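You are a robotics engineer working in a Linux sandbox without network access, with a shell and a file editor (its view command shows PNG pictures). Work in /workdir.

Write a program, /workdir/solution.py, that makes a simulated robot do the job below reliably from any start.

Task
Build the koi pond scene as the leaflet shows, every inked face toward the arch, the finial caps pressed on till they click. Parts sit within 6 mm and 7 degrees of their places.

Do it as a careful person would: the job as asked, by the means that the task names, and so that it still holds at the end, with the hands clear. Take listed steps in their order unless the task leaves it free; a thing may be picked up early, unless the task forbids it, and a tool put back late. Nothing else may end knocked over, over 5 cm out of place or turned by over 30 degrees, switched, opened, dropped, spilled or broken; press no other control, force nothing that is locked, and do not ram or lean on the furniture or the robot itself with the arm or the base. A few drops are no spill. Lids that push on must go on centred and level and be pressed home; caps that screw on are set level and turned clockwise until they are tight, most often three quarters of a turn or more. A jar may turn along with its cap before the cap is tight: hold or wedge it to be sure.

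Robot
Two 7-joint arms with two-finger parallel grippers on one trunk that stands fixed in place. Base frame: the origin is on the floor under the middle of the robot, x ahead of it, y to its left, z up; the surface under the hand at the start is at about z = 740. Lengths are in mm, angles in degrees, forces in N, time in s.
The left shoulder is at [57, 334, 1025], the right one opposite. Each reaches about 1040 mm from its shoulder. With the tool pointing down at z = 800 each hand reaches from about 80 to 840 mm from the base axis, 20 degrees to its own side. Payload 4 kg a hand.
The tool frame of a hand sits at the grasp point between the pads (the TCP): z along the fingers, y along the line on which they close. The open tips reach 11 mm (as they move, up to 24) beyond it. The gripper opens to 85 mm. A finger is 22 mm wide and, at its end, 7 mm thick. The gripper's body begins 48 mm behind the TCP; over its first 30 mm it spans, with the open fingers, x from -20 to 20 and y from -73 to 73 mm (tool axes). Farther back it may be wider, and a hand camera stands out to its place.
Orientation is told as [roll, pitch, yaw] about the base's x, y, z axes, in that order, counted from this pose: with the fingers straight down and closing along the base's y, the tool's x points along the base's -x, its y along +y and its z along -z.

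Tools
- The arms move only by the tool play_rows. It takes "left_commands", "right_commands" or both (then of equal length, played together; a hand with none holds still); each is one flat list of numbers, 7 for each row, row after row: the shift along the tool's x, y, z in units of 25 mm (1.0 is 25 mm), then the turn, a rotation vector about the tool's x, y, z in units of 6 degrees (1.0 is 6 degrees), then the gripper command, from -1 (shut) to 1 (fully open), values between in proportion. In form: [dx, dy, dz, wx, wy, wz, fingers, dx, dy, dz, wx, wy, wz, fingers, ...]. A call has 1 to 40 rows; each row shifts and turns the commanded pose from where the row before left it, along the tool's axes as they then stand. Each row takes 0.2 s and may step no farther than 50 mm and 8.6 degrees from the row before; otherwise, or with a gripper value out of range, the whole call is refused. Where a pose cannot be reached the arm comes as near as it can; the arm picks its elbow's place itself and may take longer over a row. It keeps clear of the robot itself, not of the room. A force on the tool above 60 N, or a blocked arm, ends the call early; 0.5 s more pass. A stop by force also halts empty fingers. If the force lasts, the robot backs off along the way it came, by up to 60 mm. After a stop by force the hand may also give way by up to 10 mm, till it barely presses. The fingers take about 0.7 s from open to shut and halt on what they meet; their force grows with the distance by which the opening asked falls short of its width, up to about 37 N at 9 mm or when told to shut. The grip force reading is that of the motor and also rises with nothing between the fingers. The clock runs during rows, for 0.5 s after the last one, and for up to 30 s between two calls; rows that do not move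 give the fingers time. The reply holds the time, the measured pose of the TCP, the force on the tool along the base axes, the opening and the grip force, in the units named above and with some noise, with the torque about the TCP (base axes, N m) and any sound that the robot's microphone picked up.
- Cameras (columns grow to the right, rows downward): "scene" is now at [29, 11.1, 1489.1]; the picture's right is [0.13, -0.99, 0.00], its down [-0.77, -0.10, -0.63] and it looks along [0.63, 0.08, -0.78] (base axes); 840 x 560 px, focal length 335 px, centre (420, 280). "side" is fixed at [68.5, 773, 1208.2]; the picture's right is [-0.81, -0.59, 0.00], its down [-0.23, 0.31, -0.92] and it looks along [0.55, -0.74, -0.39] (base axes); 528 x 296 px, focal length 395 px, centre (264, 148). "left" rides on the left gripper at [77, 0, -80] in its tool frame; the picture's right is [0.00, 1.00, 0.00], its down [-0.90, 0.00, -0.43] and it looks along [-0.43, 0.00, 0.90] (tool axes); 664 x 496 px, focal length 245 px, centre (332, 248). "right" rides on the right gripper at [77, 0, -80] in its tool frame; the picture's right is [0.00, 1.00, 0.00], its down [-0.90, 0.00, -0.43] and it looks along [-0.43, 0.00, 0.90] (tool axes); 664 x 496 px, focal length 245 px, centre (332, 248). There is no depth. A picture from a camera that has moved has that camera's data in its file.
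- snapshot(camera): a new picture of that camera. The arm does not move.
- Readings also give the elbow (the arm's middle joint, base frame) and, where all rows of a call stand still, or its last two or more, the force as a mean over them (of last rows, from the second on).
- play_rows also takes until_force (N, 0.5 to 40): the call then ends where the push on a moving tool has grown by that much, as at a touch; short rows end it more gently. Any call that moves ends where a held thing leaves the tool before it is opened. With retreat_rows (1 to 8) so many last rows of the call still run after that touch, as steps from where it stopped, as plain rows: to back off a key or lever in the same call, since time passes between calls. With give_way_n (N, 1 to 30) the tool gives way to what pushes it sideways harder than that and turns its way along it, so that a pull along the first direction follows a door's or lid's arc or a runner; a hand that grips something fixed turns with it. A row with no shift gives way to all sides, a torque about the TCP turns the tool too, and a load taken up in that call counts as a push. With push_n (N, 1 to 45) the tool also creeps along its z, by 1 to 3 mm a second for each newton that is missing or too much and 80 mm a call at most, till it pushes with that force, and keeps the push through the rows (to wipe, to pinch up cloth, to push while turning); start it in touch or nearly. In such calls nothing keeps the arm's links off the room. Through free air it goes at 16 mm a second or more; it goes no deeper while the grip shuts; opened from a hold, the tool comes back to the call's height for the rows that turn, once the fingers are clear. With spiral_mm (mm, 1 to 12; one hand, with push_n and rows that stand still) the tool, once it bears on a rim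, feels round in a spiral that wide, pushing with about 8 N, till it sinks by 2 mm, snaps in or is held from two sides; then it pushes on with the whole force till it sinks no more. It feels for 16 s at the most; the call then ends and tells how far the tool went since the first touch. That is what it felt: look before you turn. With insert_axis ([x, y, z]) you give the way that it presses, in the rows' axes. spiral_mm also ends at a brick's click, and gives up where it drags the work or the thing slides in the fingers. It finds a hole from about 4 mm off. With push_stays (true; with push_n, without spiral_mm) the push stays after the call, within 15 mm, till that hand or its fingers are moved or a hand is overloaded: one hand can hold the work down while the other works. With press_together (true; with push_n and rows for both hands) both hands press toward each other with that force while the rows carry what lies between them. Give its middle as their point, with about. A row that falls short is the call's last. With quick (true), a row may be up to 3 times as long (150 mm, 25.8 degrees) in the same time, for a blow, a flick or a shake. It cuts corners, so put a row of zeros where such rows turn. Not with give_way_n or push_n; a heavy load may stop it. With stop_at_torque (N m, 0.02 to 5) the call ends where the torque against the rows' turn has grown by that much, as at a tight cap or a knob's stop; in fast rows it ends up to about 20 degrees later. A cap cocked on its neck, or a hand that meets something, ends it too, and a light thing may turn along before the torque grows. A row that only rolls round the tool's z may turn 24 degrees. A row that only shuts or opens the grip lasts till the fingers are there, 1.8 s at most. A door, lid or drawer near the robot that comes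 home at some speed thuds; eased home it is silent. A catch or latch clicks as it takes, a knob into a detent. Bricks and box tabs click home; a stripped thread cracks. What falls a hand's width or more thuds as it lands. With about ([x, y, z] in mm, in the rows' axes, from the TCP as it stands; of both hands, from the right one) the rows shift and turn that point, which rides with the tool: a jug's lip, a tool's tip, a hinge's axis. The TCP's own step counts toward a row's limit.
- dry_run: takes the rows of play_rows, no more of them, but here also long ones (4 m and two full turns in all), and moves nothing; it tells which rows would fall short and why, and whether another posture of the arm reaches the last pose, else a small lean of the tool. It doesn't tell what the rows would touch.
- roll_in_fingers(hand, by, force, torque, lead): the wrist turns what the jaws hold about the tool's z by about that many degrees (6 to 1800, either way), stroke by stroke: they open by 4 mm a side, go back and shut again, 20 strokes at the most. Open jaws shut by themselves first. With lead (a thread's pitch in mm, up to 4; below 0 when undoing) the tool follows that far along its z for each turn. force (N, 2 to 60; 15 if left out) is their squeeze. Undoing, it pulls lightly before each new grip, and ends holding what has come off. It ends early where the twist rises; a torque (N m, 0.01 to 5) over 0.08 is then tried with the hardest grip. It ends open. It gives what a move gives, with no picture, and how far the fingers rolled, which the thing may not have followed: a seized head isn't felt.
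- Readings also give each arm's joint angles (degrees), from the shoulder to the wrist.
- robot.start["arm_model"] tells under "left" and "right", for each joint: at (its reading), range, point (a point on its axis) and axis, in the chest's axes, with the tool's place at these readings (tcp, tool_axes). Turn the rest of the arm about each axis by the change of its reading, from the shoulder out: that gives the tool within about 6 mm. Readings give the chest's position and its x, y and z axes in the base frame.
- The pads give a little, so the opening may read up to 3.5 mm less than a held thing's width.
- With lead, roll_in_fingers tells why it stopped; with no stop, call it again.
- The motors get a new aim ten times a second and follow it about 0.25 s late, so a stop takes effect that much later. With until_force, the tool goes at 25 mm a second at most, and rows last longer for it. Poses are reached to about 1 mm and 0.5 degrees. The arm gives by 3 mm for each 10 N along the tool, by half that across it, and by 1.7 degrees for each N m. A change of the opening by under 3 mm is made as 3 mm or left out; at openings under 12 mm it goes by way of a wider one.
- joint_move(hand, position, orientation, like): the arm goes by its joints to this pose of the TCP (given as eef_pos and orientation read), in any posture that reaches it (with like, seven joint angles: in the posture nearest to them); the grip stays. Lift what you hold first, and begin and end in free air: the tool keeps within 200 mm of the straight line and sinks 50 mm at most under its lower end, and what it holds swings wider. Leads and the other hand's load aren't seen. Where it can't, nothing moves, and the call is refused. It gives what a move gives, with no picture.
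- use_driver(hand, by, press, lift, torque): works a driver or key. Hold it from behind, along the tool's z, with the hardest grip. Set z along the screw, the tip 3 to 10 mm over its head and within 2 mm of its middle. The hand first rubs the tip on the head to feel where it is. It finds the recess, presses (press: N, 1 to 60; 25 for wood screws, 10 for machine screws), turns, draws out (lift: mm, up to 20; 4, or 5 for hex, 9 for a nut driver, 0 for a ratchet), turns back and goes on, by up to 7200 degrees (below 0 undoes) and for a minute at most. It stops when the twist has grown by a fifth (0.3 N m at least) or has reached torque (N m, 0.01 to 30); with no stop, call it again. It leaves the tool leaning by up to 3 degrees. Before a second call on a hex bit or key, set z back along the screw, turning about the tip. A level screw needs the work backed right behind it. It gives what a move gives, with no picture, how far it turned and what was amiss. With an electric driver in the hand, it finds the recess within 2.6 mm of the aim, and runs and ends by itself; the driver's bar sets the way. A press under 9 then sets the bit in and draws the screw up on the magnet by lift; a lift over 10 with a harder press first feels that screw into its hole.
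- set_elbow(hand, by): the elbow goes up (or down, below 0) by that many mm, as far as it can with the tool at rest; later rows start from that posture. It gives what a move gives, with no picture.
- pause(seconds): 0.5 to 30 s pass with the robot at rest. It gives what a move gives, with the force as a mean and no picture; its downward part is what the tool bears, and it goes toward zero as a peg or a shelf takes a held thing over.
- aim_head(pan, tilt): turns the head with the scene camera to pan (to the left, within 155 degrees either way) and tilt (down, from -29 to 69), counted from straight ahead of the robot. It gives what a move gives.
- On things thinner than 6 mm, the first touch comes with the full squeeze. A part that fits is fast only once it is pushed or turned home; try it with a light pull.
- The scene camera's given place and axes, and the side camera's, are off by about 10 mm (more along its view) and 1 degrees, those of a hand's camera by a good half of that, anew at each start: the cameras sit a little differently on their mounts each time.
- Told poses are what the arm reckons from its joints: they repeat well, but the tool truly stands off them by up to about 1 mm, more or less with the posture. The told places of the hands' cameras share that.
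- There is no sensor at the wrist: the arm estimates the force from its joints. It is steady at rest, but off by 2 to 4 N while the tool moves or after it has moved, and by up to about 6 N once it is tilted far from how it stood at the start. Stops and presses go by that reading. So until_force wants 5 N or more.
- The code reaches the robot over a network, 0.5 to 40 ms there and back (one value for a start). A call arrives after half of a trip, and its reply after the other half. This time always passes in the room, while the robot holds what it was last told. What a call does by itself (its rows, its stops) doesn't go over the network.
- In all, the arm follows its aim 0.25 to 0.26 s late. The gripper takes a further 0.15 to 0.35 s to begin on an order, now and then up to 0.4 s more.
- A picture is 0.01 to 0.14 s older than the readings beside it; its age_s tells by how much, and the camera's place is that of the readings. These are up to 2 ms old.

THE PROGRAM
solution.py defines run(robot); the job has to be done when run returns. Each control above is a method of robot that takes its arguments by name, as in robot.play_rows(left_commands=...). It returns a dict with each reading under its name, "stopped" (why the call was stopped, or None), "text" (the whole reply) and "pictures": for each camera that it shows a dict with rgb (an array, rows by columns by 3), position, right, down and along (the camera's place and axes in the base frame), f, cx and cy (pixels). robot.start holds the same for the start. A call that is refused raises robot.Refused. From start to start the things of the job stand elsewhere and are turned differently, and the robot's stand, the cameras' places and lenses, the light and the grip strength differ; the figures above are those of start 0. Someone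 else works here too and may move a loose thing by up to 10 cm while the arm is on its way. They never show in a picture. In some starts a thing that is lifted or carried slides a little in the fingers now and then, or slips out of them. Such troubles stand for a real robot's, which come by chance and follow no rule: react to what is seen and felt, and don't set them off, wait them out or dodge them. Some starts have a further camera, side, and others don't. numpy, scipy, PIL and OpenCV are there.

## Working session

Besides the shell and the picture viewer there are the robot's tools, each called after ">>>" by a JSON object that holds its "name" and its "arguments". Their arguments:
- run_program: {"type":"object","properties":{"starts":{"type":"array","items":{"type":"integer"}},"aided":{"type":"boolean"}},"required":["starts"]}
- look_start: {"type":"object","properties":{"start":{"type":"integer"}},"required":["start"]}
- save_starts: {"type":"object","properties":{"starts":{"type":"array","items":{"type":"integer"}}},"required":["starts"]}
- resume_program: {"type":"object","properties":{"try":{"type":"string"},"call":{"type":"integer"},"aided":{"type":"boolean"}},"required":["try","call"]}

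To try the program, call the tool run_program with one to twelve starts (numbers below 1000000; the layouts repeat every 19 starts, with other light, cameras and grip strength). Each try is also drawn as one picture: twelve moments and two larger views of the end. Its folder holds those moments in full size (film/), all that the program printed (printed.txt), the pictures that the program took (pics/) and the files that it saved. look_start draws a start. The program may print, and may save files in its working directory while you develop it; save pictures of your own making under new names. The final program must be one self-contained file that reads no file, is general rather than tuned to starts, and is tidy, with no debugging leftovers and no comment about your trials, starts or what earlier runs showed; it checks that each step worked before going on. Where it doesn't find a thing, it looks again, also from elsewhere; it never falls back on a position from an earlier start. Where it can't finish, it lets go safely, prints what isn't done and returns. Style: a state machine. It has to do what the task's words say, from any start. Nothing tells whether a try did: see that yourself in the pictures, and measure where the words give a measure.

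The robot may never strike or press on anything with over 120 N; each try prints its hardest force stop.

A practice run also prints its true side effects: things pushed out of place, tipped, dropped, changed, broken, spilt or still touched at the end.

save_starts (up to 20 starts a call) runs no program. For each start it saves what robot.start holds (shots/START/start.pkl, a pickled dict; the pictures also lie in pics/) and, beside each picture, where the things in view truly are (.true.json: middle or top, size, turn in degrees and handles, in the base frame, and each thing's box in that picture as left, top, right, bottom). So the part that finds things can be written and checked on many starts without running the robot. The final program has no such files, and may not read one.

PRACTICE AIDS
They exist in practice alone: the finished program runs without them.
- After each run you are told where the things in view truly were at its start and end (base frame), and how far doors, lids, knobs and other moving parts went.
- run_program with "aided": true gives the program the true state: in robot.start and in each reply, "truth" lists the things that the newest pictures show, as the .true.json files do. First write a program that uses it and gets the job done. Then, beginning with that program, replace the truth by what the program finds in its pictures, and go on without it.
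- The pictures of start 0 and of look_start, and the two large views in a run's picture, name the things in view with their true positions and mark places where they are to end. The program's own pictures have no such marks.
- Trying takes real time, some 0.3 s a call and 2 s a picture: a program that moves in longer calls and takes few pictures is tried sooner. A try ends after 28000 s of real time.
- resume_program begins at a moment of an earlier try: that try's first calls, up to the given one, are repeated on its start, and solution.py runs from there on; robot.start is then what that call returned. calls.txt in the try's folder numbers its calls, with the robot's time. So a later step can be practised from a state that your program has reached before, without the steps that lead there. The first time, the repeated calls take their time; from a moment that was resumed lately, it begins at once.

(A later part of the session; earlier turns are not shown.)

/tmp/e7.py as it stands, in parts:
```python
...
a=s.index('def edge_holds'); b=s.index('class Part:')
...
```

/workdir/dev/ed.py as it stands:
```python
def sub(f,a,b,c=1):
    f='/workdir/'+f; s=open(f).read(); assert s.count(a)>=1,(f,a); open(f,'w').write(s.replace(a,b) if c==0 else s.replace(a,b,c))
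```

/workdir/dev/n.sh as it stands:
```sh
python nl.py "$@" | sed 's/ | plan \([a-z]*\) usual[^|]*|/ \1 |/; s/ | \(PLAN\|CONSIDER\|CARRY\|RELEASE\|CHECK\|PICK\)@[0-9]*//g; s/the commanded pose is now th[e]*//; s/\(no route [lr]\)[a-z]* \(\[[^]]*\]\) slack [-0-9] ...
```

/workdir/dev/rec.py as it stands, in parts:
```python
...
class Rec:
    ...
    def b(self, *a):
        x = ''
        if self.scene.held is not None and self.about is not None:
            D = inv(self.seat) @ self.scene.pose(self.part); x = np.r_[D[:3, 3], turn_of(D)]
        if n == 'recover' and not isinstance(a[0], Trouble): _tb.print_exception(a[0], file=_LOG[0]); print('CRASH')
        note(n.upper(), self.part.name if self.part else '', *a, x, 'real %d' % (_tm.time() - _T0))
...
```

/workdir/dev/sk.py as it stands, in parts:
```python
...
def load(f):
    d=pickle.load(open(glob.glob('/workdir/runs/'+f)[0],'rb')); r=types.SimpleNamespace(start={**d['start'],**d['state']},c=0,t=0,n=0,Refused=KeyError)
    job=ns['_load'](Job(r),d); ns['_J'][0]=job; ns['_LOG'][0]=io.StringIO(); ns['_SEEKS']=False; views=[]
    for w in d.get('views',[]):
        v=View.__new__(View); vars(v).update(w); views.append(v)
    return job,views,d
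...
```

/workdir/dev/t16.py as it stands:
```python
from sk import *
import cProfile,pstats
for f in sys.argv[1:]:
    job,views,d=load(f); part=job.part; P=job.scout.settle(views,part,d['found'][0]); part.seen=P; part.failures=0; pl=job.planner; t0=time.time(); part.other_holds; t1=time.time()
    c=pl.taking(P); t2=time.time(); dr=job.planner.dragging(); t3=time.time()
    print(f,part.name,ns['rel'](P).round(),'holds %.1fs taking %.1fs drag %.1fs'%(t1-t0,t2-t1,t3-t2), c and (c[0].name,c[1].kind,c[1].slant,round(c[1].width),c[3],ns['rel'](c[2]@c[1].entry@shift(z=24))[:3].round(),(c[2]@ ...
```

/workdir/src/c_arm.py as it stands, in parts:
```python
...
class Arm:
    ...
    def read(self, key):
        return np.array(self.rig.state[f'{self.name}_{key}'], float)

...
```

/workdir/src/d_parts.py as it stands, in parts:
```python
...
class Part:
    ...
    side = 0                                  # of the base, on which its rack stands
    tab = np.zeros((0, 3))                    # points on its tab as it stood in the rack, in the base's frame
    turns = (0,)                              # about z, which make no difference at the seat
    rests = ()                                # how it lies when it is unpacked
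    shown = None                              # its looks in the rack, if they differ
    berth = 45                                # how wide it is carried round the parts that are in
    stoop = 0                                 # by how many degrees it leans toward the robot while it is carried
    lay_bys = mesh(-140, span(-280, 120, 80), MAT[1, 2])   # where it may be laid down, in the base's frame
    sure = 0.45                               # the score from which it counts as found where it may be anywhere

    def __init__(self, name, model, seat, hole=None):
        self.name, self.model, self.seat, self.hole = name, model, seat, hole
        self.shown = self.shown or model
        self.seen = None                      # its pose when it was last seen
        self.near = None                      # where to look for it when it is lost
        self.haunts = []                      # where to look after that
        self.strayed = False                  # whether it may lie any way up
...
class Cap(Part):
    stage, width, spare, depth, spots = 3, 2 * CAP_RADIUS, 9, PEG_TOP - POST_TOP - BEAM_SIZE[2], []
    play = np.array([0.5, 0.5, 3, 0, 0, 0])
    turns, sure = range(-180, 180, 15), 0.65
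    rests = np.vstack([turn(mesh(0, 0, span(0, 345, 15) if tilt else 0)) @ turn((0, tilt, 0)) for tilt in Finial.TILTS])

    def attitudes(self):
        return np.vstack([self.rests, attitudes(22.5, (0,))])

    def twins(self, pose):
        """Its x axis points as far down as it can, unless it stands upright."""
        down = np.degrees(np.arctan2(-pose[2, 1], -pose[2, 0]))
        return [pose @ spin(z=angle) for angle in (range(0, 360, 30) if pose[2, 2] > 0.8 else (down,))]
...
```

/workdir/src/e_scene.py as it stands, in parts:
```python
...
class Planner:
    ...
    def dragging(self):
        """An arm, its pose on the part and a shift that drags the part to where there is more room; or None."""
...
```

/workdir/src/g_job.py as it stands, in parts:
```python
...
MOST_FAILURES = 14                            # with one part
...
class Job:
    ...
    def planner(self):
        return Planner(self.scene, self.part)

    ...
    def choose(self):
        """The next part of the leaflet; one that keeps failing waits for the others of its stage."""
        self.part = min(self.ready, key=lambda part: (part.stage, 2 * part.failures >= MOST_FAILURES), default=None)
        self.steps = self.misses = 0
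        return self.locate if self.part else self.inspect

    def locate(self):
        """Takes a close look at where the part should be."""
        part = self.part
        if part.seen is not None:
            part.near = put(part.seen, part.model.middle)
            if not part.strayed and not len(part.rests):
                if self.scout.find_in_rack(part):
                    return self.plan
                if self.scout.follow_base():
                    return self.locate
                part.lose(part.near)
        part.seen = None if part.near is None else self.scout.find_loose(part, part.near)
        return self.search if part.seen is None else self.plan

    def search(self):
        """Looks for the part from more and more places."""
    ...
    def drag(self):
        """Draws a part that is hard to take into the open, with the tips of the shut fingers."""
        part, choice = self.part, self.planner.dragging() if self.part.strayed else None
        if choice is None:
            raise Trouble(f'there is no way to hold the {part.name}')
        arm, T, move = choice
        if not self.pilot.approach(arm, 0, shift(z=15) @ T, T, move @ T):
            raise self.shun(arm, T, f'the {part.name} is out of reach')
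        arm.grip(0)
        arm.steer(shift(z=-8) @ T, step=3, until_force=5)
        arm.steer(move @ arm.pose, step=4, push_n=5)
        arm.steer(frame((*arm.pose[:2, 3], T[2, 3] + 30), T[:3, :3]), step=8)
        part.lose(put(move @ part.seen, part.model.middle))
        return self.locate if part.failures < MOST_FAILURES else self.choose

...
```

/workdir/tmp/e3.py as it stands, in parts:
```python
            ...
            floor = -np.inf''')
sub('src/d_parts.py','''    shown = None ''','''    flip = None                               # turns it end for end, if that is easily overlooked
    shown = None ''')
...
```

>>> {"name": "run_program", "arguments": {"starts": [56]}}

```text
start 56: the program ran to its end; ended at 1098 s after 781 calls; force stops 0; side effects: none; picture: runs/033_start56/film.png
truly, at the start (base frame, mm): sky panel middle [700.0, 405.0, 822.0], turned -90.0 degrees; reed cutout middle [700.0, -24.0, 813.0], turned -90.0 degrees; reed cutout middle [700.0, -184.0, 813.0], turned -90.0 degrees; wave panel middle [640.0, 405.0, 794.0], turned -90.0 degrees; koi cutout middle [625.0, -185.0, 801.0], turned -90.0 degrees; koi cutout middle [625.0, -15.0, 801.0], turned -90.0 degrees; wave panel middle [580.0, 405.0, 786.0], turned -90.0 degrees; koi cutout middle [625.0, -99.0, 792.0], turned -90.0 degrees; koi cutout middle [550.0, -185.0, 792.0], turned -90.0 degrees; wave panel middle [520.0, 405.0, 778.0], turned -90.0 degrees; lily cutout middle [550.0, -20.0, 782.0], turned -90.0 degrees; lily cutout middle [550.0, -100.0, 782.0], turned -90.0 degrees; pebble panel middle [460.0, 405.0, 771.0], turned -90.0 degrees; arch post middle [700.0, -78.0, 829.0], turned -90.0 degrees; arch post middle [700.0, -132.0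, 829.0], turned -90.0 degrees; arch beam middle [468.0, 150.0, 757.0], turned -90.0 degrees
truly, at the end (base frame, mm): sky panel middle [690.0, 150.0, 825.0], turned -90.0 degrees; reed cutout middle [672.0, 91.0, 816.0], turned -90.0 degrees; reed cutout middle [672.0, 211.0, 816.0], turned -91.0 degrees; wave panel middle [653.0, 150.0, 797.0], turned -90.0 degrees; koi cutout middle [634.0, 182.0, 804.0], turned -90.0 degrees; koi cutout middle [634.0, 118.0, 804.0], turned -90.0 degrees; wave panel middle [615.0, 150.0, 789.0], turned -90.0 degrees; koi cutout middle [596.0, 200.0, 795.0], turned -90.0 degrees; koi cutout middle [596.0, 100.0, 795.0], turned -90.0 degrees; wave panel middle [577.0, 150.0, 781.0], turned -90.0 degrees; lily cutout middle [558.0, 124.0, 785.0], turned -90.0 degrees; lily cutout middle [558.0, 176.0, 785.0], turned -90.0 degrees; pebble panel middle [539.0, 150.0, 774.0], turned -90.0 degrees; arch post middle [539.0, 51.0, 832.0], turned -91.0 degrees; arch post middle [539.0, 249.0, 832.0], turned -90.0 degrees; arch beam middle [539.0, 150.0, 892.0], turned 90.0 degrees
Trouble: the yellow koi slipped out.
The scene is built.
```

```bash
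cd /workdir/dev; sh n.sh 033_start56 0 1800 | sed 's/ | ELBOW [a-z]*//g; s/ | no route [lr] \[[^]]*\]/ nr/g; s/ | unrolled [a-z]*/ U/g' | cut -c1-420; grep -c snap ../runs/033_start56/notes.txt; python - <<'E'
import re,numpy as np,pickle
from scipy.optimize import nnls
for run in '023_start32','031_start44','032_start54','033_start56':
    C=[]
    with open('/workdir/runs/%s/log.pkl'%run,'rb') as f:
        while True:
            try: n,kw,r=pickle.load(f)
            except EOFError: break
            rows=max([len(v)//7 for k,v in kw.items() if 'commands' in k]+[0])
            C.append((n,rows,r.get('time_s') if isinstance(r,dict) else None,len(r.get('pictures',{})) if isinstance(r,dict) else 0))
    S=[(int(l.split()[0]),float(l.split()[1]),int(l.split()[-1])) for l in open('/workdir/runs/%s/notes.txt'%run) if re.search(r'real \d+$',l)]
    A=[];b=[]
    for (c0,t0,r0),(c1,t1,r1) in zip(S,S[1:]):
        cs=C[c0+1:c1+1]
        if cs: A.append([sum(c[0]=='snapshot' for c in cs),sum(c[0]=='dry_run' for c in cs),sum(c[0] not in('snapshot','dry_run') for c in cs),t1-t0]); b.append(r1-r0)
    A=np.array(A);x=nnls(A,np.array(b,float))[0]; print(run,'pic,dry,call,sim',x.round(2),'tot',(A.sum(0)*x).round(),A.sum(0).round(),'pics in moves',sum(c[3] for c in C if c[0]!='snapshot'))
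E
```

```text
 | FIND_BASE@0 | SWING left | SWING right | SURVEY@8 0.85 0.77 0.69 0.69 0.67 0.61 0.67 0.70 0.54 0.43 | seek beam 1 0.70 [-147 0.1 -21 0 0 0.2] low -0.7 | seek cap 1 0.89 [-183 -312 -11 -68 70 68] low -0.8 | seek cap 1 0.85 [-105 -234 -9.6 110 30 -110] low 0.7 0.91 U U 0.95 0.80 0.91 0.90 0.67
84 LOCATE left reed 0.56 right A 0.70 I 0.72 0.73 0.73
115 LOCATE right reed 0.59 right A 0.69 I 0.63 0.67 0.67
147 LOCATE sky 0.71 left A 0.74 I 0.83 0.80 0.39
182 LOCATE blue wave 0.93 left A 0.90 I 0.93 0.91 0.54
213 LOCATE orange koi 0.78 right A 0.86 I 0.84 0.86 0.60
249 LOCATE white koi 0.85 right A 0.88 I 0.86 0.87 0.65
280 LOCATE teal wave 0.94 left A 0.92 I 0.93 0.92 0.36
313 LOCATE yellow koi 0.70 right | right {} row 7: the held thing left the tool;  [] F [-1.0, 0.0, 0.2] op 0.0 z 871.2
330 RECOVER yellow koi the yellow koi slipped out
330 LOCATE yellow koi | seek yellow koi 4 0.76 [-19 -173 11 -0.1 -0.7 -0] low 17.3 | plan left faces w 3.0 off 0 tips [0 0.2 54] z [0 0 -1] part [-19 -173 11 -0.1 -0.7 -0] nr A 0.89 I A 0.88 I 0.86 0.88 0.56
381 LOCATE red koi 0.76 right A 0.89 I 0.84 0.85 0.59
418 LOCATE green wave 0.83 left A 0.69 I 0.68 0.68 0.51
452 LOCATE left lily 0.73 right A 0.71 I 0.67 0.74 0.74
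486 LOCATE right lily 0.71 right A 0.73 I 0.64 0.72 0.72
520 LOCATE pebbles 0.93 left A 0.68 I 0.71 0.73 0.53
552 LOCATE left post 0.86 right A 0.89 I 0.90 0.88
586 LOCATE right post 0.86 right A 0.92 I 0.91 0.91
616 LOCATE beam | seek beam 2 0.89 [-147 0.5 -21 0 0 -0] low -1.2 left nr U 0.97 U A 0.89 I 0.87 0.90 0.76
673 LOCATE left cap U | seek cap 2 0.90 [-184 -312 -9.7 -66 71 66] low 0.6 left 0.86 U | FEEL@706 | PRESS@710 0.56 0.55
716 LOCATE right cap U U | seek cap 2 0.86 [-120 -235 -10 15 89 -15] low -0.0 right 0.92 | FEEL@747 | PRESS@759 0.62 0.55 | INSPECT@765 0.62 0.63 0.63 0.63 0.92 0.92 0.67 0.57 0.68 0.68 0.62 0.63 0.50 0.53 0.48 0.35 0.47 0.49 0.00 0.00 0.45 0.47 0.46 0.49 0.56 0.56 0.77 0.78 0.82 0.81 0.63 0.64 0.47 0.67 | FINISH@779
2
023_start32 pic,dry,call,sim [0.   0.03 0.18 0.82] tot [  0.   4.  93. 838.] [ 112.  140.  508. 1019.] pics in moves 0
031_start44 pic,dry,call,sim [0.   1.26 0.83 0.6 ] tot [   0.  405.  962. 1434.] [ 264.  320. 1161. 2376.] pics in moves 0
032_start54 pic,dry,call,sim [0.   0.09 0.62 1.27] tot [   0.   12.  324. 1254.] [114. 126. 522. 989.] pics in moves 0
033_start56 pic,dry,call,sim [0.   0.   1.65 1.03] tot [   0.    0.  890. 1129.] [ 116.  125.  538. 1092.] pics in moves 0
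```

```bash
cd /workdir; python - <<'E'
import numpy as np,pickle,collections
run='033_start56'; T=collections.Counter(); N=collections.Counter(); t=0; prev=None
with open('/workdir/runs/%s/log.pkl'%run,'rb') as f:
    while True:
        try: n,kw,r=pickle.load(f)
        except EOFError: break
        if not isinstance(r,dict) or 'time_s' not in r: continue
        rows=max([len(v)//7 for k,v in kw.items() if 'commands' in k]+[0]); dt=r['time_s']-t; t=r['time_s']
        if n=='play_rows':
            v=np.reshape([v for k,v in kw.items() if 'commands' in k][0],(-1,7))
            kind='force' if 'until_force' in kw else 'grip' if np.abs(v[:,:6]).max()<1e-3 else 'move'
            T[kind+' rows']+=rows*.2; T[kind+' tail']+=.5; T[kind+' extra after '+('pic' if prev=='snapshot' else 'other')]+=dt-rows*.2-.5; N[kind]+=1
        else: T[n]+=dt; N[n]+=1
        prev=n
print({k:round(v) for k,v in T.items()},N)
E
tail -3 runs/033_start56/calls.txt | cut -c1-200
```

```text
{'start': 0, 'grip rows': 23, 'grip tail': 30, 'grip extra after other': 36, 'joint_move': 9, 'move rows': 409, 'move tail': 159, 'move extra after other': 217, 'pause': 118, 'force rows': 67, 'force tail': 21, 'force extra after other': 0, 'set_elbow': 9} Counter({'move': 318, 'pause': 116, 'grip': 59, 'force': 42, 'joint_move': 2, 'set_elbow': 2, 'start': 1})
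779 1092.3 s snapshot
780 1092.8 s dry_run
781 1098.0 s play_rows
```

>>> {"name": "run_program", "arguments": {"starts": [67]}}

```text
start 67: the program ran to its end; ended at 1492 s after 999 calls; force stops 0; side effects: none; picture: runs/034_start67/film.png
truly, at the start (base frame, mm): sky panel middle [750.0, 255.0, 822.0], turned -90.0 degrees; reed cutout middle [750.0, -174.0, 813.0], turned -90.0 degrees; reed cutout middle [750.0, -334.0, 813.0], turned -90.0 degrees; wave panel middle [690.0, 255.0, 794.0], turned -90.0 degrees; koi cutout middle [675.0, -335.0, 801.0], turned -90.0 degrees; koi cutout middle [675.0, -165.0, 801.0], turned -90.0 degrees; wave panel middle [630.0, 255.0, 786.0], turned -90.0 degrees; koi cutout middle [675.0, -249.0, 792.0], turned -90.0 degrees; koi cutout middle [600.0, -335.0, 792.0], turned -90.0 degrees; wave panel middle [570.0, 255.0, 778.0], turned -90.0 degrees; lily cutout middle [600.0, -170.0, 782.0], turned -90.0 degrees; lily cutout middle [600.0, -250.0, 782.0], turned -90.0 degrees; pebble panel middle [510.0, 255.0, 771.0], turned -90.0 degrees; arch post middle [750.0, -228.0, 829.0], turned -90.0 degrees; arch post middle [750.0, -282.0, 829.0], turned -90.0 degrees; arch beam middle [487.0, 8.0, 757.0], turned -109.0 degrees
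truly, at the end (base frame, mm): sky panel middle [744.0, 1.0, 825.0], turned -89.0 degrees; reed cutout middle [726.0, -58.0, 816.0], turned -89.0 degrees; reed cutout middle [725.0, 62.0, 816.0], turned -90.0 degrees; wave panel middle [706.0, 2.0, 797.0], turned -89.0 degrees; koi cutout middle [687.0, 34.0, 804.0], turned -90.0 degrees; koi cutout middle [688.0, -31.0, 804.0], turned -89.0 degrees; wave panel middle [668.0, 1.0, 789.0], turned -89.0 degrees; koi cutout middle [649.0, 52.0, 795.0], turned -89.0 degrees; koi cutout middle [650.0, -49.0, 795.0], turned -89.0 degrees; wave panel middle [631.0, 1.0, 781.0], turned -89.0 degrees; lily cutout middle [612.0, -25.0, 785.0], turned -89.0 degrees; lily cutout middle [611.0, 27.0, 785.0], turned -89.0 degrees; pebble panel middle [592.0, 1.0, 774.0], turned -89.0 degrees; arch post middle [593.0, -99.0, 832.0], turned -89.0 degrees; arch post middle [592.0, 100.0, 832.0], turned -89.0 degrees; arch beam middle [593.0, 1.0, 892.0], turned 90.0 degrees
Trouble: the orange koi slipped out.
Trouble: the fingers missed the left cap.
Trouble: there is no way to hold the left cap.
Trouble: there is no way to hold the left cap.
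Trouble: there is no way to hold the left cap.
Trouble: the left cap slipped out.
The scene is built.
```

```bash
cd /workdir/dev; sh n.sh 034_start67 0 1800 | sed 's/ | ELBOW [a-z]*//g; s/ | no route [lr] \[[^]]*\]/ nr/g; s/ | unrolled [a-z]*/ U/g' | cut -c1-620 | grep -v "^[0-9]* LOCATE [a-z ]* [0-9.]* [a-z]* A [0-9.]* I [0-9. ]*$"; grep -c snap ../runs/034_start67/notes.txt;  grep "real" ../runs/034_start67/notes.txt | tail -1
```

```text
 | FIND_BASE@0 | SWING left | SWING right | SURVEY@8 0.84 0.76 0.64 0.54 0.61 0.62 0.61 0.68 0.73 0.53 | seek beam 1 0.96 [-178 8 -21 0 0 -18] low -0.6 | seek cap 1 0.86 [-101 -294 -9.2 -66 72 66] low 1.1 | seek cap 1 0.85 [-116 -236 -11 43 82 -43] low -0.6 0.92 0.76 0.69 0.90 0.91 0.66
209 LOCATE orange koi 0.66 right | right {} row 9: the held thing left the tool;  [] F [0.1, -0.5, 0.7] op 0.0 z 894.3
226 RECOVER orange koi the orange koi slipped out
226 LOCATE orange koi U U | seek orange koi 4 0.96 [-18 -216 -1.8 124 -12 124] low 15.4 | plan right edges w 19.7 off 0 tips [1.4 0.6 -3.4] z [0 0 -1] part [-19 -216 -1.5 123 -9.5 123] 0.98
260 PRESENT orange koi nr U U | seek orange koi 2 0.66 [-96 -4.3 176 1.1 -16 -89] low 181.1 | HAND_OVER@281 A U 0.76 I 0.74 0.83 0.48
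310 LOCATE white koi 0.61 right A U 0.78 I 0.76 0.79 0.81
613 LOCATE right post 0.89 right A 0.90 I A 0.89 I 0.94 0.81
651 LOCATE beam | seek beam 2 0.91 [-178 8.3 -21 0 0 -19] low -0.8 left U 0.93 A 0.88 I 0.89 0.93 0.87
699 LOCATE left cap | SWING right U | seek cap 2 0.87 [-100 -295 -10 -64 72 64] low 0.2 | plan right aside w 18.2 off 0 tips [8.2 10 3.2] z [0 0 -1] part [-100 -295 -10 -64 72 64] 0.88
723 RECOVER left cap the fingers missed the left cap
723 LOCATE left cap U | seek cap 2 0.86 [-96 -278 -9.8 -67 71 67] low 0.5 | MAKE_WAY@737 | DRAG@737
737 RECOVER left cap there is no way to hold the left cap | REORIENT@737 U | seek sky 1 0.69 [78 0 -0.5 0 0 0.5] low 6.0 | FOLLOW@748 0.70 0.70 0.67 0.65 0.75 0.75 0.76 0.57 0.72 0.72 0.67 0.67 0.62 0.62 0.68 0.64 0.53 0.51 0.00 0.00 0.56 0.56 0.49 0.50 0.59 0.59 0.75 0.75 0.66 0.59 0.72 0.66 0.69 0.71
754 LOCATE left cap U | seek cap 2 0.85 [-97 -278 -9.6 -66 71 66] low 0.7 | MAKE_WAY@767 | DRAG@767
767 RECOVER left cap there is no way to hold the left cap
767 LOCATE left cap | seek cap 2 0.86 [-97 -279 -8.8 -66 71 66] low 1.5 | MAKE_WAY@775 | DRAG@775
775 RECOVER left cap there is no way to hold the left cap
775 LOCATE right cap U U | seek cap 2 0.91 [-116 -235 -9.7 43 82 -43] low 0.6 | plan right aside w 19.4 off 0 tips [8.2 0 -2.5] z [0 0 -1] part [-116 -235 -9.7 43 82 -43] nr U 0.96 | SET_DOWN@806 U
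816 LOCATE right cap U U | seek cap 2 0.89 [-140 -213 -10 -69 70 69] low -0.1 right nr U 0.90 | FEEL@855 | PRESS@862 0.51 0.51
868 LOCATE left cap U | seek cap 2 0.83 [-97 -278 -9 -66 71 66] low 1.3 | plan right aside w 20.4 off 2.5 tips [8.2 12 7.4] z [0 0 -1] part [-97 -278 -9 -66 71 66] U 0.87
897 RECOVER left cap the left cap slipped out
897 LOCATE left cap | right {} row 2: the held thing left the tool;  [] F [0.3, 0.2, 1.0] op 0.0 z 837.3 U U | seek cap 4 0.88 [-90 -272 -9.4 -72 66 70] low 0.9 | plan right aside w 20.1 off 0 tips [8.3 12 9.9] z [0 0 -1] part [-90 -272 -9.4 -71 68 72] 0.86 | SET_DOWN@935
943 LOCATE left cap | seek cap 2 0.89 [-153 -286 -9.3 -24 88 24] low 1.0 right 0.87 | FEEL@967 | PRESS@977 0.37 0.30 0.68 0.56 | INSPECT@989 0.66 0.66 0.64 0.64 0.72 0.76 0.54 0.54 0.70 0.70 0.64 0.64 0.52 0.51 0.53 0.43 0.49 0.42 0.00 0.00 0.41 0.39 0.37 0.38 0.51 0.55 0.69 0.70 0.63 0.64 0.58 0.67 0.51 0.59 0.73 0.73 | FINISH@997
2
 997 1489.3 FINISH   real 2592
```

```bash
cd /workdir/dev; export PYTHONPATH=.:$PYTHONPATH OMP_NUM_THREADS=1 OPENBLAS_NUM_THREADS=1; python - <<'E'
from ed import sub
sub('src/g_job.py', '''key=lambda part: (part.stage, 2 * part.failures >= MOST_FAILURES), default=None)''', '''key=lambda part: (part.stage, part.failures // part.patience), default=None)''')
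sub('src/g_job.py', '''        part, choice = self.part, self.planner.dragging() if self.part.strayed else None
''', '''        part = self.part
        choice = self.planner.dragging() if part.strayed or len(part.rests) and part.failures > 5 else None
''')
sub('src/d_parts.py', '''    sure = 0.45  ''', '''    patience = 7                              # after so many failures, the others of its stage get their turn
    sure = 0.45  ''')
sub('src/d_parts.py', '''    turns, sure = range(-180, 180, 15), 0.65
''', '''    turns, patience, sure = range(-180, 180, 15), 2, 0.65
''')
E
ls ../runs/034_start67/seek7*; timeout 60 python t16.py $(cd ../runs; ls 034_start67/seek767_*) | cut -c1-300; awk '$1>=713 && $1<=724 || $1>=890 && $1<=899' ../runs/034_start67/notes.txt | cut -c1-180; cat mk.py
```

```text
../runs/034_start67/seek714_10.pkl
../runs/034_start67/seek737_11.pkl
../runs/034_start67/seek767_13.pkl
../runs/034_start67/seek775_14.pkl
../runs/034_start67/seek791_15.pkl
034_start67/seek767_13.pkl left cap [ -97. -278.  -10.  -66.   71.   66.] holds 0.0s taking 2.8s drag 0.8s None ('right', array([-39., -39.]))
 714 1016.4   look right #109 0 33 [665.06   0.98 768.77   0.13] err [-0.36 -0.41 -0.8 ] q [  -7   32   -3  102  -15   40 -110]
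 714 1016.4     seek cap 2 0.87 [-100.12 -295.29  -10.14  -64.26   72.36   64.26] low 0.2 real 1833
 714 1016.4 PLAN left cap  real 1833
 714 1016.4   plan right aside  w 18.2 off 0 tips [ 8.2  10.21  3.18] z [ 0.  0. -1.] part [-100.12 -295.29  -10.14  -64.26   72.36   64.26]
 714 1016.4 PICK left cap  real 1836
 718 1026.5   look right #110 0 3 [665.06   0.98 768.77   0.13] err [-0.26 -0.41 -0.81] q [-16  44 -34  92  28  53  -4]
 718 1026.5     match cap 1 0.88 [-100.79 -295.02  -10.14  -63.02   73.07   63.02]
 720 1029.8     play_rows right {'until_force': 12} None [] F [-1.1, 0.5, 2.6] op 27.1 z 775.4 q [-14  49 -30  95  32  45  -9]
 721 1031.4     grip right 0 0.0 15.9
 722 1032.9     grip right 27.22962802172937 26.7 0.1
 723 1034.3 RECOVER left cap the fingers missed the left cap  real 1863
 723 1034.3 LOCATE left cap  real 1863
 893 1323.6   look right #130 0 10 [665.74   0.77 768.77   0.22] err [-0.25 -0.45 -0.8 ] q [ -9  42 -27  91  24  52 164]
 893 1323.6     match cap 1 0.87 [ -97.97 -277.56   -8.98  -65.38   71.7    65.38]
 895 1326.7     play_rows right {'until_force': 12} None [] F [-0.2, -0.6, 1.1] op 28.7 z 776.1 q [ -8  48 -25  94  26  44 161]
 896 1328.0     grip right 0 17.5 21.8
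 897 1329.3 RECOVER left cap the left cap slipped out  real 2306
 897 1329.3 LOCATE left cap  real 2306
 899 1330.4     play_rows right {} stopped in row 2 (right hand): the held thing left the tool; the commanded pose is now the [] F [0.3, 0.2, 1.0] op 0.0 z 837.3 q [ -8  48 -27  79
import sys; sys.path.insert(0,'/workdir/dev')
from logv import source
s=source(sys.argv[1] if len(sys.argv)>1 else None); compile(s,'s','exec'); open('/workdir/solution.py','w').write(s)
```

```bash
cd /workdir/dev; python mk.py; grep -n "def source" -A8 logv.py
```

```text
28:def source(job=None):
29-    return ''.join(open(f).read() for f in sorted(glob.glob('/workdir/src/*.py')))+open('/workdir/dev/rec.py').read()+(open('/workdir/dev/'+job).read() if job else '')
30-def replay(run,src=None,upto=None):
31-    """re-runs a program (the run's own if none is given) on the run's log"""
32-    ns={}; os.chdir('/workdir/tmp'); exec(compile(src or open(glob.glob('/workdir/runs/%s/solution.py'%run)[0]).read(),'sol','exec'),ns)
33-    views=[]; V=ns['View']; init=V.__init__
34-    def hook(self,p): init(self,p); views.append(self)
35-    V.__init__=hook; ns['Rec']=lambda r:setattr(r,'f',io.BytesIO()) or r; ns['_KEEP']=True
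36-    try: ns['run'](Replay(run,upto))
```

>>> {"name": "run_program", "arguments": {"starts": [55]}}

```text
start 55: the program ran to its end; ended at 1220 s after 856 calls; force stops 0; side effects: none; picture: runs/035_start55/film.png
truly, at the start (base frame, mm): sky panel middle [600.0, 205.0, 822.0], turned -90.0 degrees; reed cutout middle [600.0, -224.0, 813.0], turned -90.0 degrees; reed cutout middle [600.0, -384.0, 813.0], turned -90.0 degrees; wave panel middle [540.0, 205.0, 794.0], turned -90.0 degrees; koi cutout middle [525.0, -385.0, 801.0], turned -90.0 degrees; koi cutout middle [525.0, -215.0, 801.0], turned -90.0 degrees; wave panel middle [480.0, 205.0, 786.0], turned -90.0 degrees; koi cutout middle [525.0, -300.0, 792.0], turned -90.0 degrees; koi cutout middle [450.0, -385.0, 792.0], turned -90.0 degrees; wave panel middle [420.0, 205.0, 778.0], turned -90.0 degrees; lily cutout middle [450.0, -220.0, 782.0], turned -90.0 degrees; lily cutout middle [450.0, -300.0, 782.0], turned -90.0 degrees; pebble panel middle [360.0, 205.0, 771.0], turned -90.0 degrees; arch post middle [600.0, -278.0, 829.0], turned -90.0 degrees; arch post middle [600.0, -332.0, 829.0], turned -90.0 degrees; arch beam middle [366.0, -84.0, 757.0], turned 91.0 degrees
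truly, at the end (base frame, mm): sky panel middle [591.0, -50.0, 825.0], turned -90.0 degrees; reed cutout middle [572.0, -110.0, 816.0], turned -90.0 degrees; reed cutout middle [572.0, 10.0, 816.0], turned -91.0 degrees; wave panel middle [553.0, -49.0, 797.0], turned -90.0 degrees; koi cutout middle [534.0, -17.0, 804.0], turned -90.0 degrees; koi cutout middle [534.0, -82.0, 804.0], turned -90.0 degrees; wave panel middle [515.0, -50.0, 789.0], turned -90.0 degrees; koi cutout middle [496.0, 0.0, 795.0], turned -90.0 degrees; koi cutout middle [496.0, -100.0, 795.0], turned -90.0 degrees; wave panel middle [477.0, -50.0, 781.0], turned -90.0 degrees; lily cutout middle [458.0, -75.0, 785.0], turned -90.0 degrees; lily cutout middle [458.0, -24.0, 785.0], turned -90.0 degrees; pebble panel middle [439.0, -49.0, 774.0], turned -90.0 degrees; arch post middle [439.0, -149.0, 832.0], turned -90.0 degrees; arch post middle [439.0, 49.0, 832.0], turned -90.0 degrees; arch beam middle [438.0, -50.0, 892.0], turned 90.0 degrees
Trouble: the left cap is out of reach.
Trouble: the left cap is out of reach.
The scene is built.
```

```bash
cd /workdir/dev; sh n.sh 035_start55 0 1800 | sed 's/ | ELBOW [a-z]*//g; s/ | no route [lr] \[[^]]*\]/ nr/g; s/ | unrolled [a-z]*/ U/g' | cut -c1-520 | grep -v "^[0-9]* LOCATE [a-z ]* [0-9.]* [a-z]* A [0-9.]* I [0-9. ]*$"; grep -c snap ../runs/035_start55/notes.txt;  grep "real" ../runs/035_start55/notes.txt | tail -1; awk '/LOCATE left cap/{p=1} p&&/LOCATE right cap/{exit} p' ../runs/035_start55/notes.txt | cut -c1-170 | sed 's/#[0-9]* .* err/err/' | head -50
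```

```text
 | FIND_BASE@0 | SWING left | SWING right | SURVEY@8 U | SWING right 0.89 0.81 0.80 0.74 0.66 0.63 0.69 0.73 0.73 0.53 | seek beam 1 0.68 [-149 -34 -20 0 0 0.6] low -0.0 | seek cap 1 0.87 [-155 -299 -12 126 2.2 -126] low -1.3 | seek cap 1 0.85 [-146 -253 -9.9 -127 1.4 127] low 0.4 0.94 0.91 0.79 0.93 0.93 0.62
83 LOCATE left reed 0.70 right A | SWING left 0.70 I 0.64 0.75 0.75
114 LOCATE right reed 0.79 right A 0.69 I A 0.66 I A 0.66 I 0.62 0.65 0.65
205 LOCATE blue wave 0.94 left A | SWING right 0.92 I 0.93 0.94 0.51
243 LOCATE orange koi 0.82 right A 0.80 I A 0.79 I A 0.80 I 0.81 0.84 0.58
293 LOCATE white koi 0.83 right A | SWING left 0.81 I 0.81 0.84 0.66
362 LOCATE yellow koi | SWING right 0.73 right A 0.85 I 0.86 0.87 0.47
468 LOCATE left lily | SWING right 0.83 right A 0.71 I 0.59 0.71 0.55
572 LOCATE left post | SWING right 0.90 right A 0.88 I 0.91 0.92
640 LOCATE beam | seek beam 2 0.92 [-149 -34 -20 0 0 0.6] low -0.2 right 0.97 A | SWING left nr I 0.92 0.96 0.62
698 LOCATE left cap U | seek cap 2 0.89 [-155 -296 -11 125 5 -125] low -0.7 left nr | SWING left nr
722 RECOVER left cap the left cap is out of reach
722 LOCATE left cap | SWING right U | seek cap 2 0.90 [-156 -296 -10 125 4.4 -125] low -0.0 left | SWING left nr | SWING left nr
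739 RECOVER left cap the left cap is out of reach
739 LOCATE right cap | SWING right U | seek cap 2 0.90 [-145 -251 -10 127 0.9 -127] low -0.2 right U 0.93 | FEEL@771 | PRESS@779 0.71 0.59
785 LOCATE left cap U | seek cap 2 0.89 [-155 -296 -11 125 4.7 -125] low -0.5 right U 0.92 nr U | FEEL@824 | PRESS@828 0.52 0.52 | INSPECT@834 nr U 0.69 0.70 0.72 0.72 0.84 0.85 0.76 0.76 0.68 0.68 0.66 0.66 0.70 0.73 0.64 0.64 0.70 0.70 0.00 0.00 0.46 0.44 0.45 0.43 0.58 0.57 0.69 0.69 0.72 0.71 0.74 0.69 0.64 0.71 | FINISH@854
2
 854 1216.5 FINISH   real 2316
 698  933.3 LOCATE left cap  real 1788
 705  943.5   look right err [-0.32  0.39 -0.08] q [-36  38 -48 111  27  64 152]
 709  953.4     unrolled right
 713  956.4   look right err [-0.28  0.49 -0.14] q [-49  16 -30 137  -9  26 -96]
 713  956.4     seek cap 2 0.89 [-155.41 -295.52  -10.96  124.95    4.98 -124.95] low -0.7 real 1827
 713  956.4 PLAN left cap  real 1827
 713  956.4   plan left usual  w 19.4 off 0 tips [ 1.89  0.   11.01] z [ 0.57  0.05 -0.82] part [-155.41 -295.52  -10.96  124.95    4.98 -124.95]
 713  956.4 PICK left cap  real 1828
 718  960.9     no route left [-180.11 -297.49   66.81] slack 29
 721  969.2     joint_move left {} None [] F [-0.9, 2.9, -0.1] op 84.8 z 1088.7 q [ -9  -6 -21 114  34  75  78]
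 722  969.2     no route left [-180.11 -297.49   66.81] slack 29
 722  969.2 RECOVER left cap the left cap is out of reach  real 1855
 722  969.2 LOCATE left cap  real 1855
 723  985.9     joint_move right {} None [] F [-2.4, 1.4, -3.5] op 84.8 z 1088.4 q [-56   1 -35 101 -14  89 128]
 727  989.6   look right err [-0.33  0.39 -0.09] q [-32  36 -43 111  24  62 156]
 731  999.9     unrolled right
 735 1002.8   look right err [-0.28  0.49 -0.14] q [-47  16 -27 137 -12  27 -94]
 735 1002.8     seek cap 2 0.90 [-155.78 -295.86  -10.32  125.21    4.44 -125.21] low -0.0 real 1905
 735 1002.8 PLAN left cap  real 1905
 735 1002.8   plan left usual  w 19.4 off 0 tips [ 3.04  0.   11.71] z [ 0.47  0.03 -0.88] part [-155.78 -295.86  -10.32  125.21    4.44 -125.21]
 735 1002.8 PICK left cap  real 1909
 738 1012.2     joint_move left {} None [] F [-0.9, 0.3, -0.6] op 84.8 z 1088.6 q [-10  -6 -17 111  27  75  87]
 738 1012.2     no route left [-178.7  -297.48   67.84] slack 25
 739 1012.9     joint_move left {} None [] F [-1.3, -0.1, -0.7] op 84.8 z 1088.5 q [-10  -7 -17 111  27  75  87]
 739 1012.9     no route left [-178.7  -297.48   67.84] slack 25
 739 1012.9 RECOVER left cap the left cap is out of reach  real 1922
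```

```bash
cd /workdir; cat > dev/final.py <<'E'
import glob,ast,re
s='\n\n\n'.join(open(f).read().strip('\n') for f in sorted(glob.glob('/workdir/src/*.py')))+'\n'
t=ast.parse(s); open('/workdir/tmp/final.py','w').write(s)
names=[n.name for n in ast.walk(t) if isinstance(n,(ast.FunctionDef,ast.ClassDef))]+[x.id for n in t.body if isinstance(n,ast.Assign) for y in n.targets for x in ast.walk(y) if isinstance(x,ast.Name)]
names+=[(a.asname or a.name).split('.')[0] for n in t.body if isinstance(n,(ast.Import,ast.ImportFrom)) for a in n.names]
names+=[x.id for c in t.body if isinstance(c,ast.ClassDef) for n in c.body if isinstance(n,ast.Assign) for y in n.targets for x in ast.walk(y) if isinstance(x,ast.Name)]
print('unused',[n for n in set(names) if len(re.findall(r'\b%s\b'%n,s))<2], 'lines',s.count('\n'),'longest',max(map(len,s.split('\n'))), re.findall(r'open\(|pickle|truth|TODO|debug',s))
E
python dev/final.py; cat src/a_geo.py | head -60; sed -n 1,95p src/c_arm.py
```

```text
unused ['__call__'] lines 2504 longest 165 []
"""Builds the koi pond scene with two arms.

Lengths are in mm, angles in degrees. Poses are 4x4 matrices in the robot's base frame.
One hand carries a part while the camera of the other hand measures how it hangs over its place.
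"""
import collections
import functools
import itertools
from types import SimpleNamespace

import cv2
import numpy as np
from scipy.optimize import minimize
from scipy.spatial import ConvexHull, cKDTree
from scipy.spatial.transform import Rotation

inv = np.linalg.inv
norm = np.linalg.norm


# ---------------------------------------------------------------- geometry

def turn(v):
    """Rotation matrix (or matrices) of a rotation vector."""
    return Rotation.from_rotvec(np.array(v, float), degrees=True).as_matrix()


def turn_of(R):
    """Rotation vector of a rotation matrix or a pose."""
    return Rotation.from_matrix(R[:3, :3]).as_rotvec(degrees=True)


def frame(p=(0, 0, 0), R=np.eye(3)):
    T = np.eye(4)
    T[:3, :3], T[:3, 3] = R, p
    return T


def twist(v):
    """Pose (or poses) of a shift v[:3] and a rotation vector v[3:]."""
    v = np.asarray(v, float)
    T = np.zeros(v.shape[:-1] + (4, 4))
    T[..., :3, :3], T[..., :3, 3], T[..., 3, 3] = turn(v[..., 3:]), v[..., :3], 1
    return T


def shift(x=0.0, y=0.0, z=0.0):
    return frame((x, y, z))


def spin(x=0.0, y=0.0, z=0.0):
    return frame(R=turn((x, y, z)))


def put(T, X):
    """Points X as seen from outside the frame (or frames) T."""
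    return np.asarray(X, float) @ np.swapaxes(T[..., :3, :3], -1, -2) + (T[..., None, :3, 3] if T.ndim > 2 else T[:3, 3])


def unit(v):
# ---------------------------------------------------------------- arms

TIP = 24.0                                    # from the grasp point to the shut fingertips
OPEN = 85.0
WRIST = 309.0                                 # from the grasp point back to the wrist's centre
REACH = (270.0, 734.0)                        # usable distances from the shoulder to the wrist's centre
CAMERA = frame((77, 0, -80), turn((0, -25.3, 0)) @ turn((0, 0, 90)))   # a hand camera in the tool frame
EASY = np.array([-5.0, 35, -40, 80, 25, 70, 120])                      # joint angles with the elbow up and out


def tip_at(opening):
    """How far the fingertips reach beyond the grasp point; they swing on links of 57 mm."""
    return TIP - 57 + np.sqrt(57 ** 2 - (opening / 2 - 6) ** 2)


def hand_boxes(opening):
    """Boxes that hold the hand, as their low and high corners in the tool frame."""
    h, tip = opening / 2, tip_at(opening)
    boxes = [((-20, -40, -80), (20, 40, -48)), ((-38, -45, -120), (38, 45, -80)), ((38, -47, -122), (100, 47, -78)),
             ((-47, -47, -165), (80, 47, -120)), ((-50, -50, -360), (50, 50, -165))]
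    for x, inner, outer, back, front in ((11, h, h + 7.5, tip - 38, tip), (7.5, h, h + 13, tip - 38, tip - 4),
                                         (15, h, h + 28, tip - 44, tip - 38), (20, 0.7 * h, h + 36, tip - 54, tip - 44),
                                         (20, 0.5 * h, h + 41, tip - 65, tip - 54), (20, 0.3 * h, h + 48, tip - 77, tip - 65),
                                         (20, 0, 62 + 0.26 * h, -80, tip - 77)):
        outer = min(outer, 73)
        boxes += [((-x, inner, back), (x, outer, front)), ((-x, -outer, back), (x, -inner, front))]
    return np.array(boxes, float)


def hand_cloud(opening, step, margin=0):
    return np.vstack([box_cloud(box + [[-margin], [margin]], step) for box in hand_boxes(opening)])


def looking(point, distance, elevation, azimuth):
    """The tool pose at which the hand camera faces a point; at azimuth 0 it looks along x."""
    level = frame(R=np.array([[0, 0, 1], [1, 0, 0], [0, 1, 0]], float))
    return frame(point) @ spin(z=azimuth) @ spin(y=elevation) @ shift(-distance) @ level @ inv(CAMERA)


class Arm:
    """One arm: its readings, its calibrated pose and its moves."""

    def __init__(self, rig, name):
        self.rig, self.name = rig, name
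        self.side = 1 if name == 'left' else -1
        self.model = {key: np.array(rig.robot.start['arm_model'][name][key], float)
                      for key in ('at', 'range', 'point', 'axis', 'tcp', 'tool_axes')}
        self.chest = frame(rig.state['chest position'], np.array(rig.state['chest axes'], float).T)
        self.shoulder = put(self.chest, (57, 334 * self.side, 0))
        self.aim = self.told
        self.width = self.opening             # the opening that is asked for

    def read(self, key):
        return np.array(self.rig.state[f'{self.name}_{key}'], float)

    @property
    def opening(self):
        return float(self.read('opening'))

    @property
    def told(self):
        R = Rotation.from_euler('xyz', self.read('orientation'), degrees=True).as_matrix()
        return frame(self.read('eef_pos'), R) @ DOWN

    @property
    def error(self):
        """What turns a told pose into the true one, in the present posture."""
        return self.rig.tracker.arm_error(self)

    @property
    def pose(self):
        return self.error @ self.told

    def chain(self, q):
        """The tool's pose at these joint angles, a point on each joint's axis, and the axes."""
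        T, points, axes = self.chest, [], []
        turns = turn(unit(self.model['axis']) * (q - self.model['at'])[:, None])
        for point, axis, R in zip(self.model['point'], unit(self.model['axis']), turns):
            points.append(put(T, point))
            axes.append(T[:3, :3] @ axis)
            T = T @ frame(point - R @ point, R)
        return T @ frame(self.model['tcp'], self.model['tool_axes'].T), np.array(points), np.array(axes)

    def joints(self):
        return self.chain(self.read('joint angles'))[1:]

    def posture(self, T, q):
        """Joint angles near q that reach a pose, and how many degrees they keep from their limits; -1 if there are none."""
        low, high = self.model['range'].T
        for k in range(40):
            tool, points, axes = self.chain(q)
            miss = np.r_[T[:3, 3] - tool[:3, 3], 5 * turn_of(T @ inv(tool))]
            if k > 8 and norm(miss) < 1:
                return q, np.minimum(q - low, high - q).min()
            J = np.vstack([np.radians(np.cross(axes, tool[:3, 3] - points)).T, 5 * axes.T])
```

>>> {"name": "run_program", "arguments": {"starts": [60]}}

```text
start 60: the program ran to its end; ended at 1274 s after 948 calls; force stops 0; side effects: none; picture: runs/036_start60/film.png
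truly, at the start (base frame, mm): sky panel middle [700.0, 405.0, 822.0], turned -90.0 degrees; reed cutout middle [700.0, -24.0, 813.0], turned -90.0 degrees; reed cutout middle [700.0, -184.0, 813.0], turned -90.0 degrees; wave panel middle [640.0, 405.0, 794.0], turned -90.0 degrees; koi cutout middle [625.0, -185.0, 801.0], turned -90.0 degrees; koi cutout middle [625.0, -15.0, 801.0], turned -90.0 degrees; wave panel middle [580.0, 405.0, 786.0], turned -90.0 degrees; koi cutout middle [625.0, -99.0, 792.0], turned -90.0 degrees; koi cutout middle [550.0, -185.0, 792.0], turned -90.0 degrees; wave panel middle [520.0, 405.0, 778.0], turned -90.0 degrees; lily cutout middle [550.0, -20.0, 782.0], turned -90.0 degrees; lily cutout middle [550.0, -100.0, 782.0], turned -90.0 degrees; pebble panel middle [460.0, 405.0, 771.0], turned -90.0 degrees; arch post middle [700.0, -78.0, 829.0], turned -90.0 degrees; arch post middle [700.0, -132.0, 829.0], turned -90.0 degrees; arch beam middle [468.0, 150.0, 757.0], turned -90.0 degrees
truly, at the end (base frame, mm): sky panel middle [691.0, 150.0, 825.0], turned -90.0 degrees; reed cutout middle [672.0, 91.0, 816.0], turned -90.0 degrees; reed cutout middle [672.0, 211.0, 816.0], turned -91.0 degrees; wave panel middle [653.0, 150.0, 797.0], turned -90.0 degrees; koi cutout middle [636.0, 183.0, 804.0], turned -90.0 degrees; koi cutout middle [634.0, 118.0, 804.0], turned -90.0 degrees; wave panel middle [615.0, 150.0, 789.0], turned -90.0 degrees; koi cutout middle [596.0, 200.0, 795.0], turned -90.0 degrees; koi cutout middle [596.0, 100.0, 795.0], turned -90.0 degrees; wave panel middle [577.0, 150.0, 781.0], turned -90.0 degrees; lily cutout middle [558.0, 124.0, 785.0], turned -90.0 degrees; lily cutout middle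 [558.0, 176.0, 785.0], turned -90.0 degrees; pebble panel middle [539.0, 150.0, 774.0], turned -90.0 degrees; arch post middle [539.0, 51.0, 832.0], turned -90.0 degrees; arch post middle [539.0, 249.0, 832.0], turned -90.0 degrees; arch beam middle [539.0, 151.0, 892.0], turned 90.0 degrees
The scene is built.
```

```bash
cd /workdir/dev; sh n.sh 036_start60 0 1800 | sed 's/ | ELBOW [a-z]*//g; s/ | no route [lr] \[[^]]*\]/ nr/g; s/ | unrolled [a-z]*/ U/g' | cut -c1-420; grep -c snap ../runs/036_start60/notes.txt;  grep "real" ../runs/036_start60/notes.txt | tail -1
```

```text
 | FIND_BASE@0 | SWING left | SWING right | SURVEY@14 nr | seek beam 1 0.77 [-148 -0.2 -20 0 0 0.3] low -0.4 | seek cap 1 0.74 [-121 -331 -19 0 0 1.9] low 1.4 | seek cap 1 0.26 [-59 100 -9.8 -26 87 26] low 0.5 | seek cap 1 0.80 [127 -243 -4.9 133 58 -66] low -1.1 0.91 U U 0.89 0.68 0.92 0.92 0.62
100 LOCATE left reed 0.59 right A 0.69 I 0.74 0.75 0.75
130 LOCATE right reed 0.73 right A 0.72 I 0.63 0.68 0.67
161 LOCATE sky 0.68 left A 0.84 I A 0.88 I A 0.86 I 0.83 0.79 0.40
213 LOCATE blue wave 0.94 left A 0.73 I 0.82 0.87 0.47
248 LOCATE orange koi 0.71 right A 0.87 I 0.87 0.89 0.58
284 LOCATE white koi 0.78 right A 0.91 I 0.88 0.90 0.89
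319 LOCATE teal wave 0.94 left A 0.68 I A 0.67 I A 0.66 I 0.79 0.85 0.35
371 LOCATE yellow koi 0.66 | plan left faces w 3.0 off 0 tips [0 -5.3 56] z [0 -0.3 -1] part [10 -250 -3 0 0 -0.1] U A 0.83 I A 0.83 I A 0.84 I 0.83 0.84 0.42
425 LOCATE red koi 0.69 right A U 0.89 I 0.87 0.87 0.50
461 LOCATE green wave 0.81 left A 0.60 I 0.60 0.59 0.50
495 LOCATE left lily 0.73 right A 0.76 I 0.67 0.77 0.77
532 LOCATE right lily 0.74 right A 0.75 I 0.65 0.73 0.73
568 LOCATE pebbles 0.88 left A 0.60 I A 0.64 I A 0.68 I 0.69 0.78 0.53
620 LOCATE left post 0.88 right A 0.88 I 0.91 0.88
654 LOCATE right post 0.87 right A 0.84 I A 0.83 I A 0.86 I 0.93 0.94
703 LOCATE beam | seek beam 2 0.86 [-146 0.7 -21 0 0 0] low -1.2 left nr U 0.97 U A 0.87 I 0.86 0.90 0.90
759 LOCATE left cap U | seek cap 2 0.79 [-117 -335 -11 -92 52 92] low -0.6 left 0.94 | FEEL@790 | PRESS@794 0.71 0.48
800 LOCATE right cap nr | seek cap 2 0.88 [134 -243 -20 102 40 -102] low -10.1 | plan right aside w 23.8 off 0 tips [3.5 4.9 -1.5] z [0.4 0.1 -0.9] part [134 -243 -20 102 40 -102] U 0.97 | SET_DOWN@824
836 LOCATE right cap U | seek cap 2 0.82 [-143 -283 -11 -28 87 28] low -0.8 right 0.00
854 LOCATE right cap U | seek cap 2 0.81 [-97 -231 -11 -97 46 97] low -0.7 | plan right aside w 23.8 off 0 tips [8.2 4.1 14] z [0 0 -1] part [-97 -231 -11 -97 46 97] U 0.88 | SET_DOWN@879
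885 LOCATE right cap U | seek cap 2 0.83 [-148 -289 -10 -46 81 46] low 0.0 right nr U 0.85 | FEEL@920 | PRESS@924 0.64 0.53 | INSPECT@930 0.72 0.70 0.70 0.70 0.90 0.90 0.73 0.60 0.70 0.70 0.67 0.67 0.65 0.65 0.60 0.60 0.62 0.62 0.00 0.00 0.31 0.35 0.38 0.34 0.51 0.52 0.68 0.68 0.71 0.70 0.72 0.70 0.54 0.63 0.71 0.71 | FINISH@944
2
 944 1269.0 FINISH   real 2700
```

```bash
cd /workdir; sed -i 's/^SLOT_TRIES = .*/SLOT_TRIES = [(0, 0), (-1.4, 0), (1.4, 0), (0, 1.4), (0, -1.4), (-2.8, 0), (2.8, 0)]/' src/g_job.py; python dev/final.py; cp tmp/final.py solution.py; python -c "import solution"; rm -rf __pycache__; tail -5 solution.py
```

```text
unused ['__call__'] lines 2504 longest 165 []
        print('Not done: ' + ', '.join(missing) if missing else 'The scene is built.')


def run(robot):
    Job(robot).run()
```

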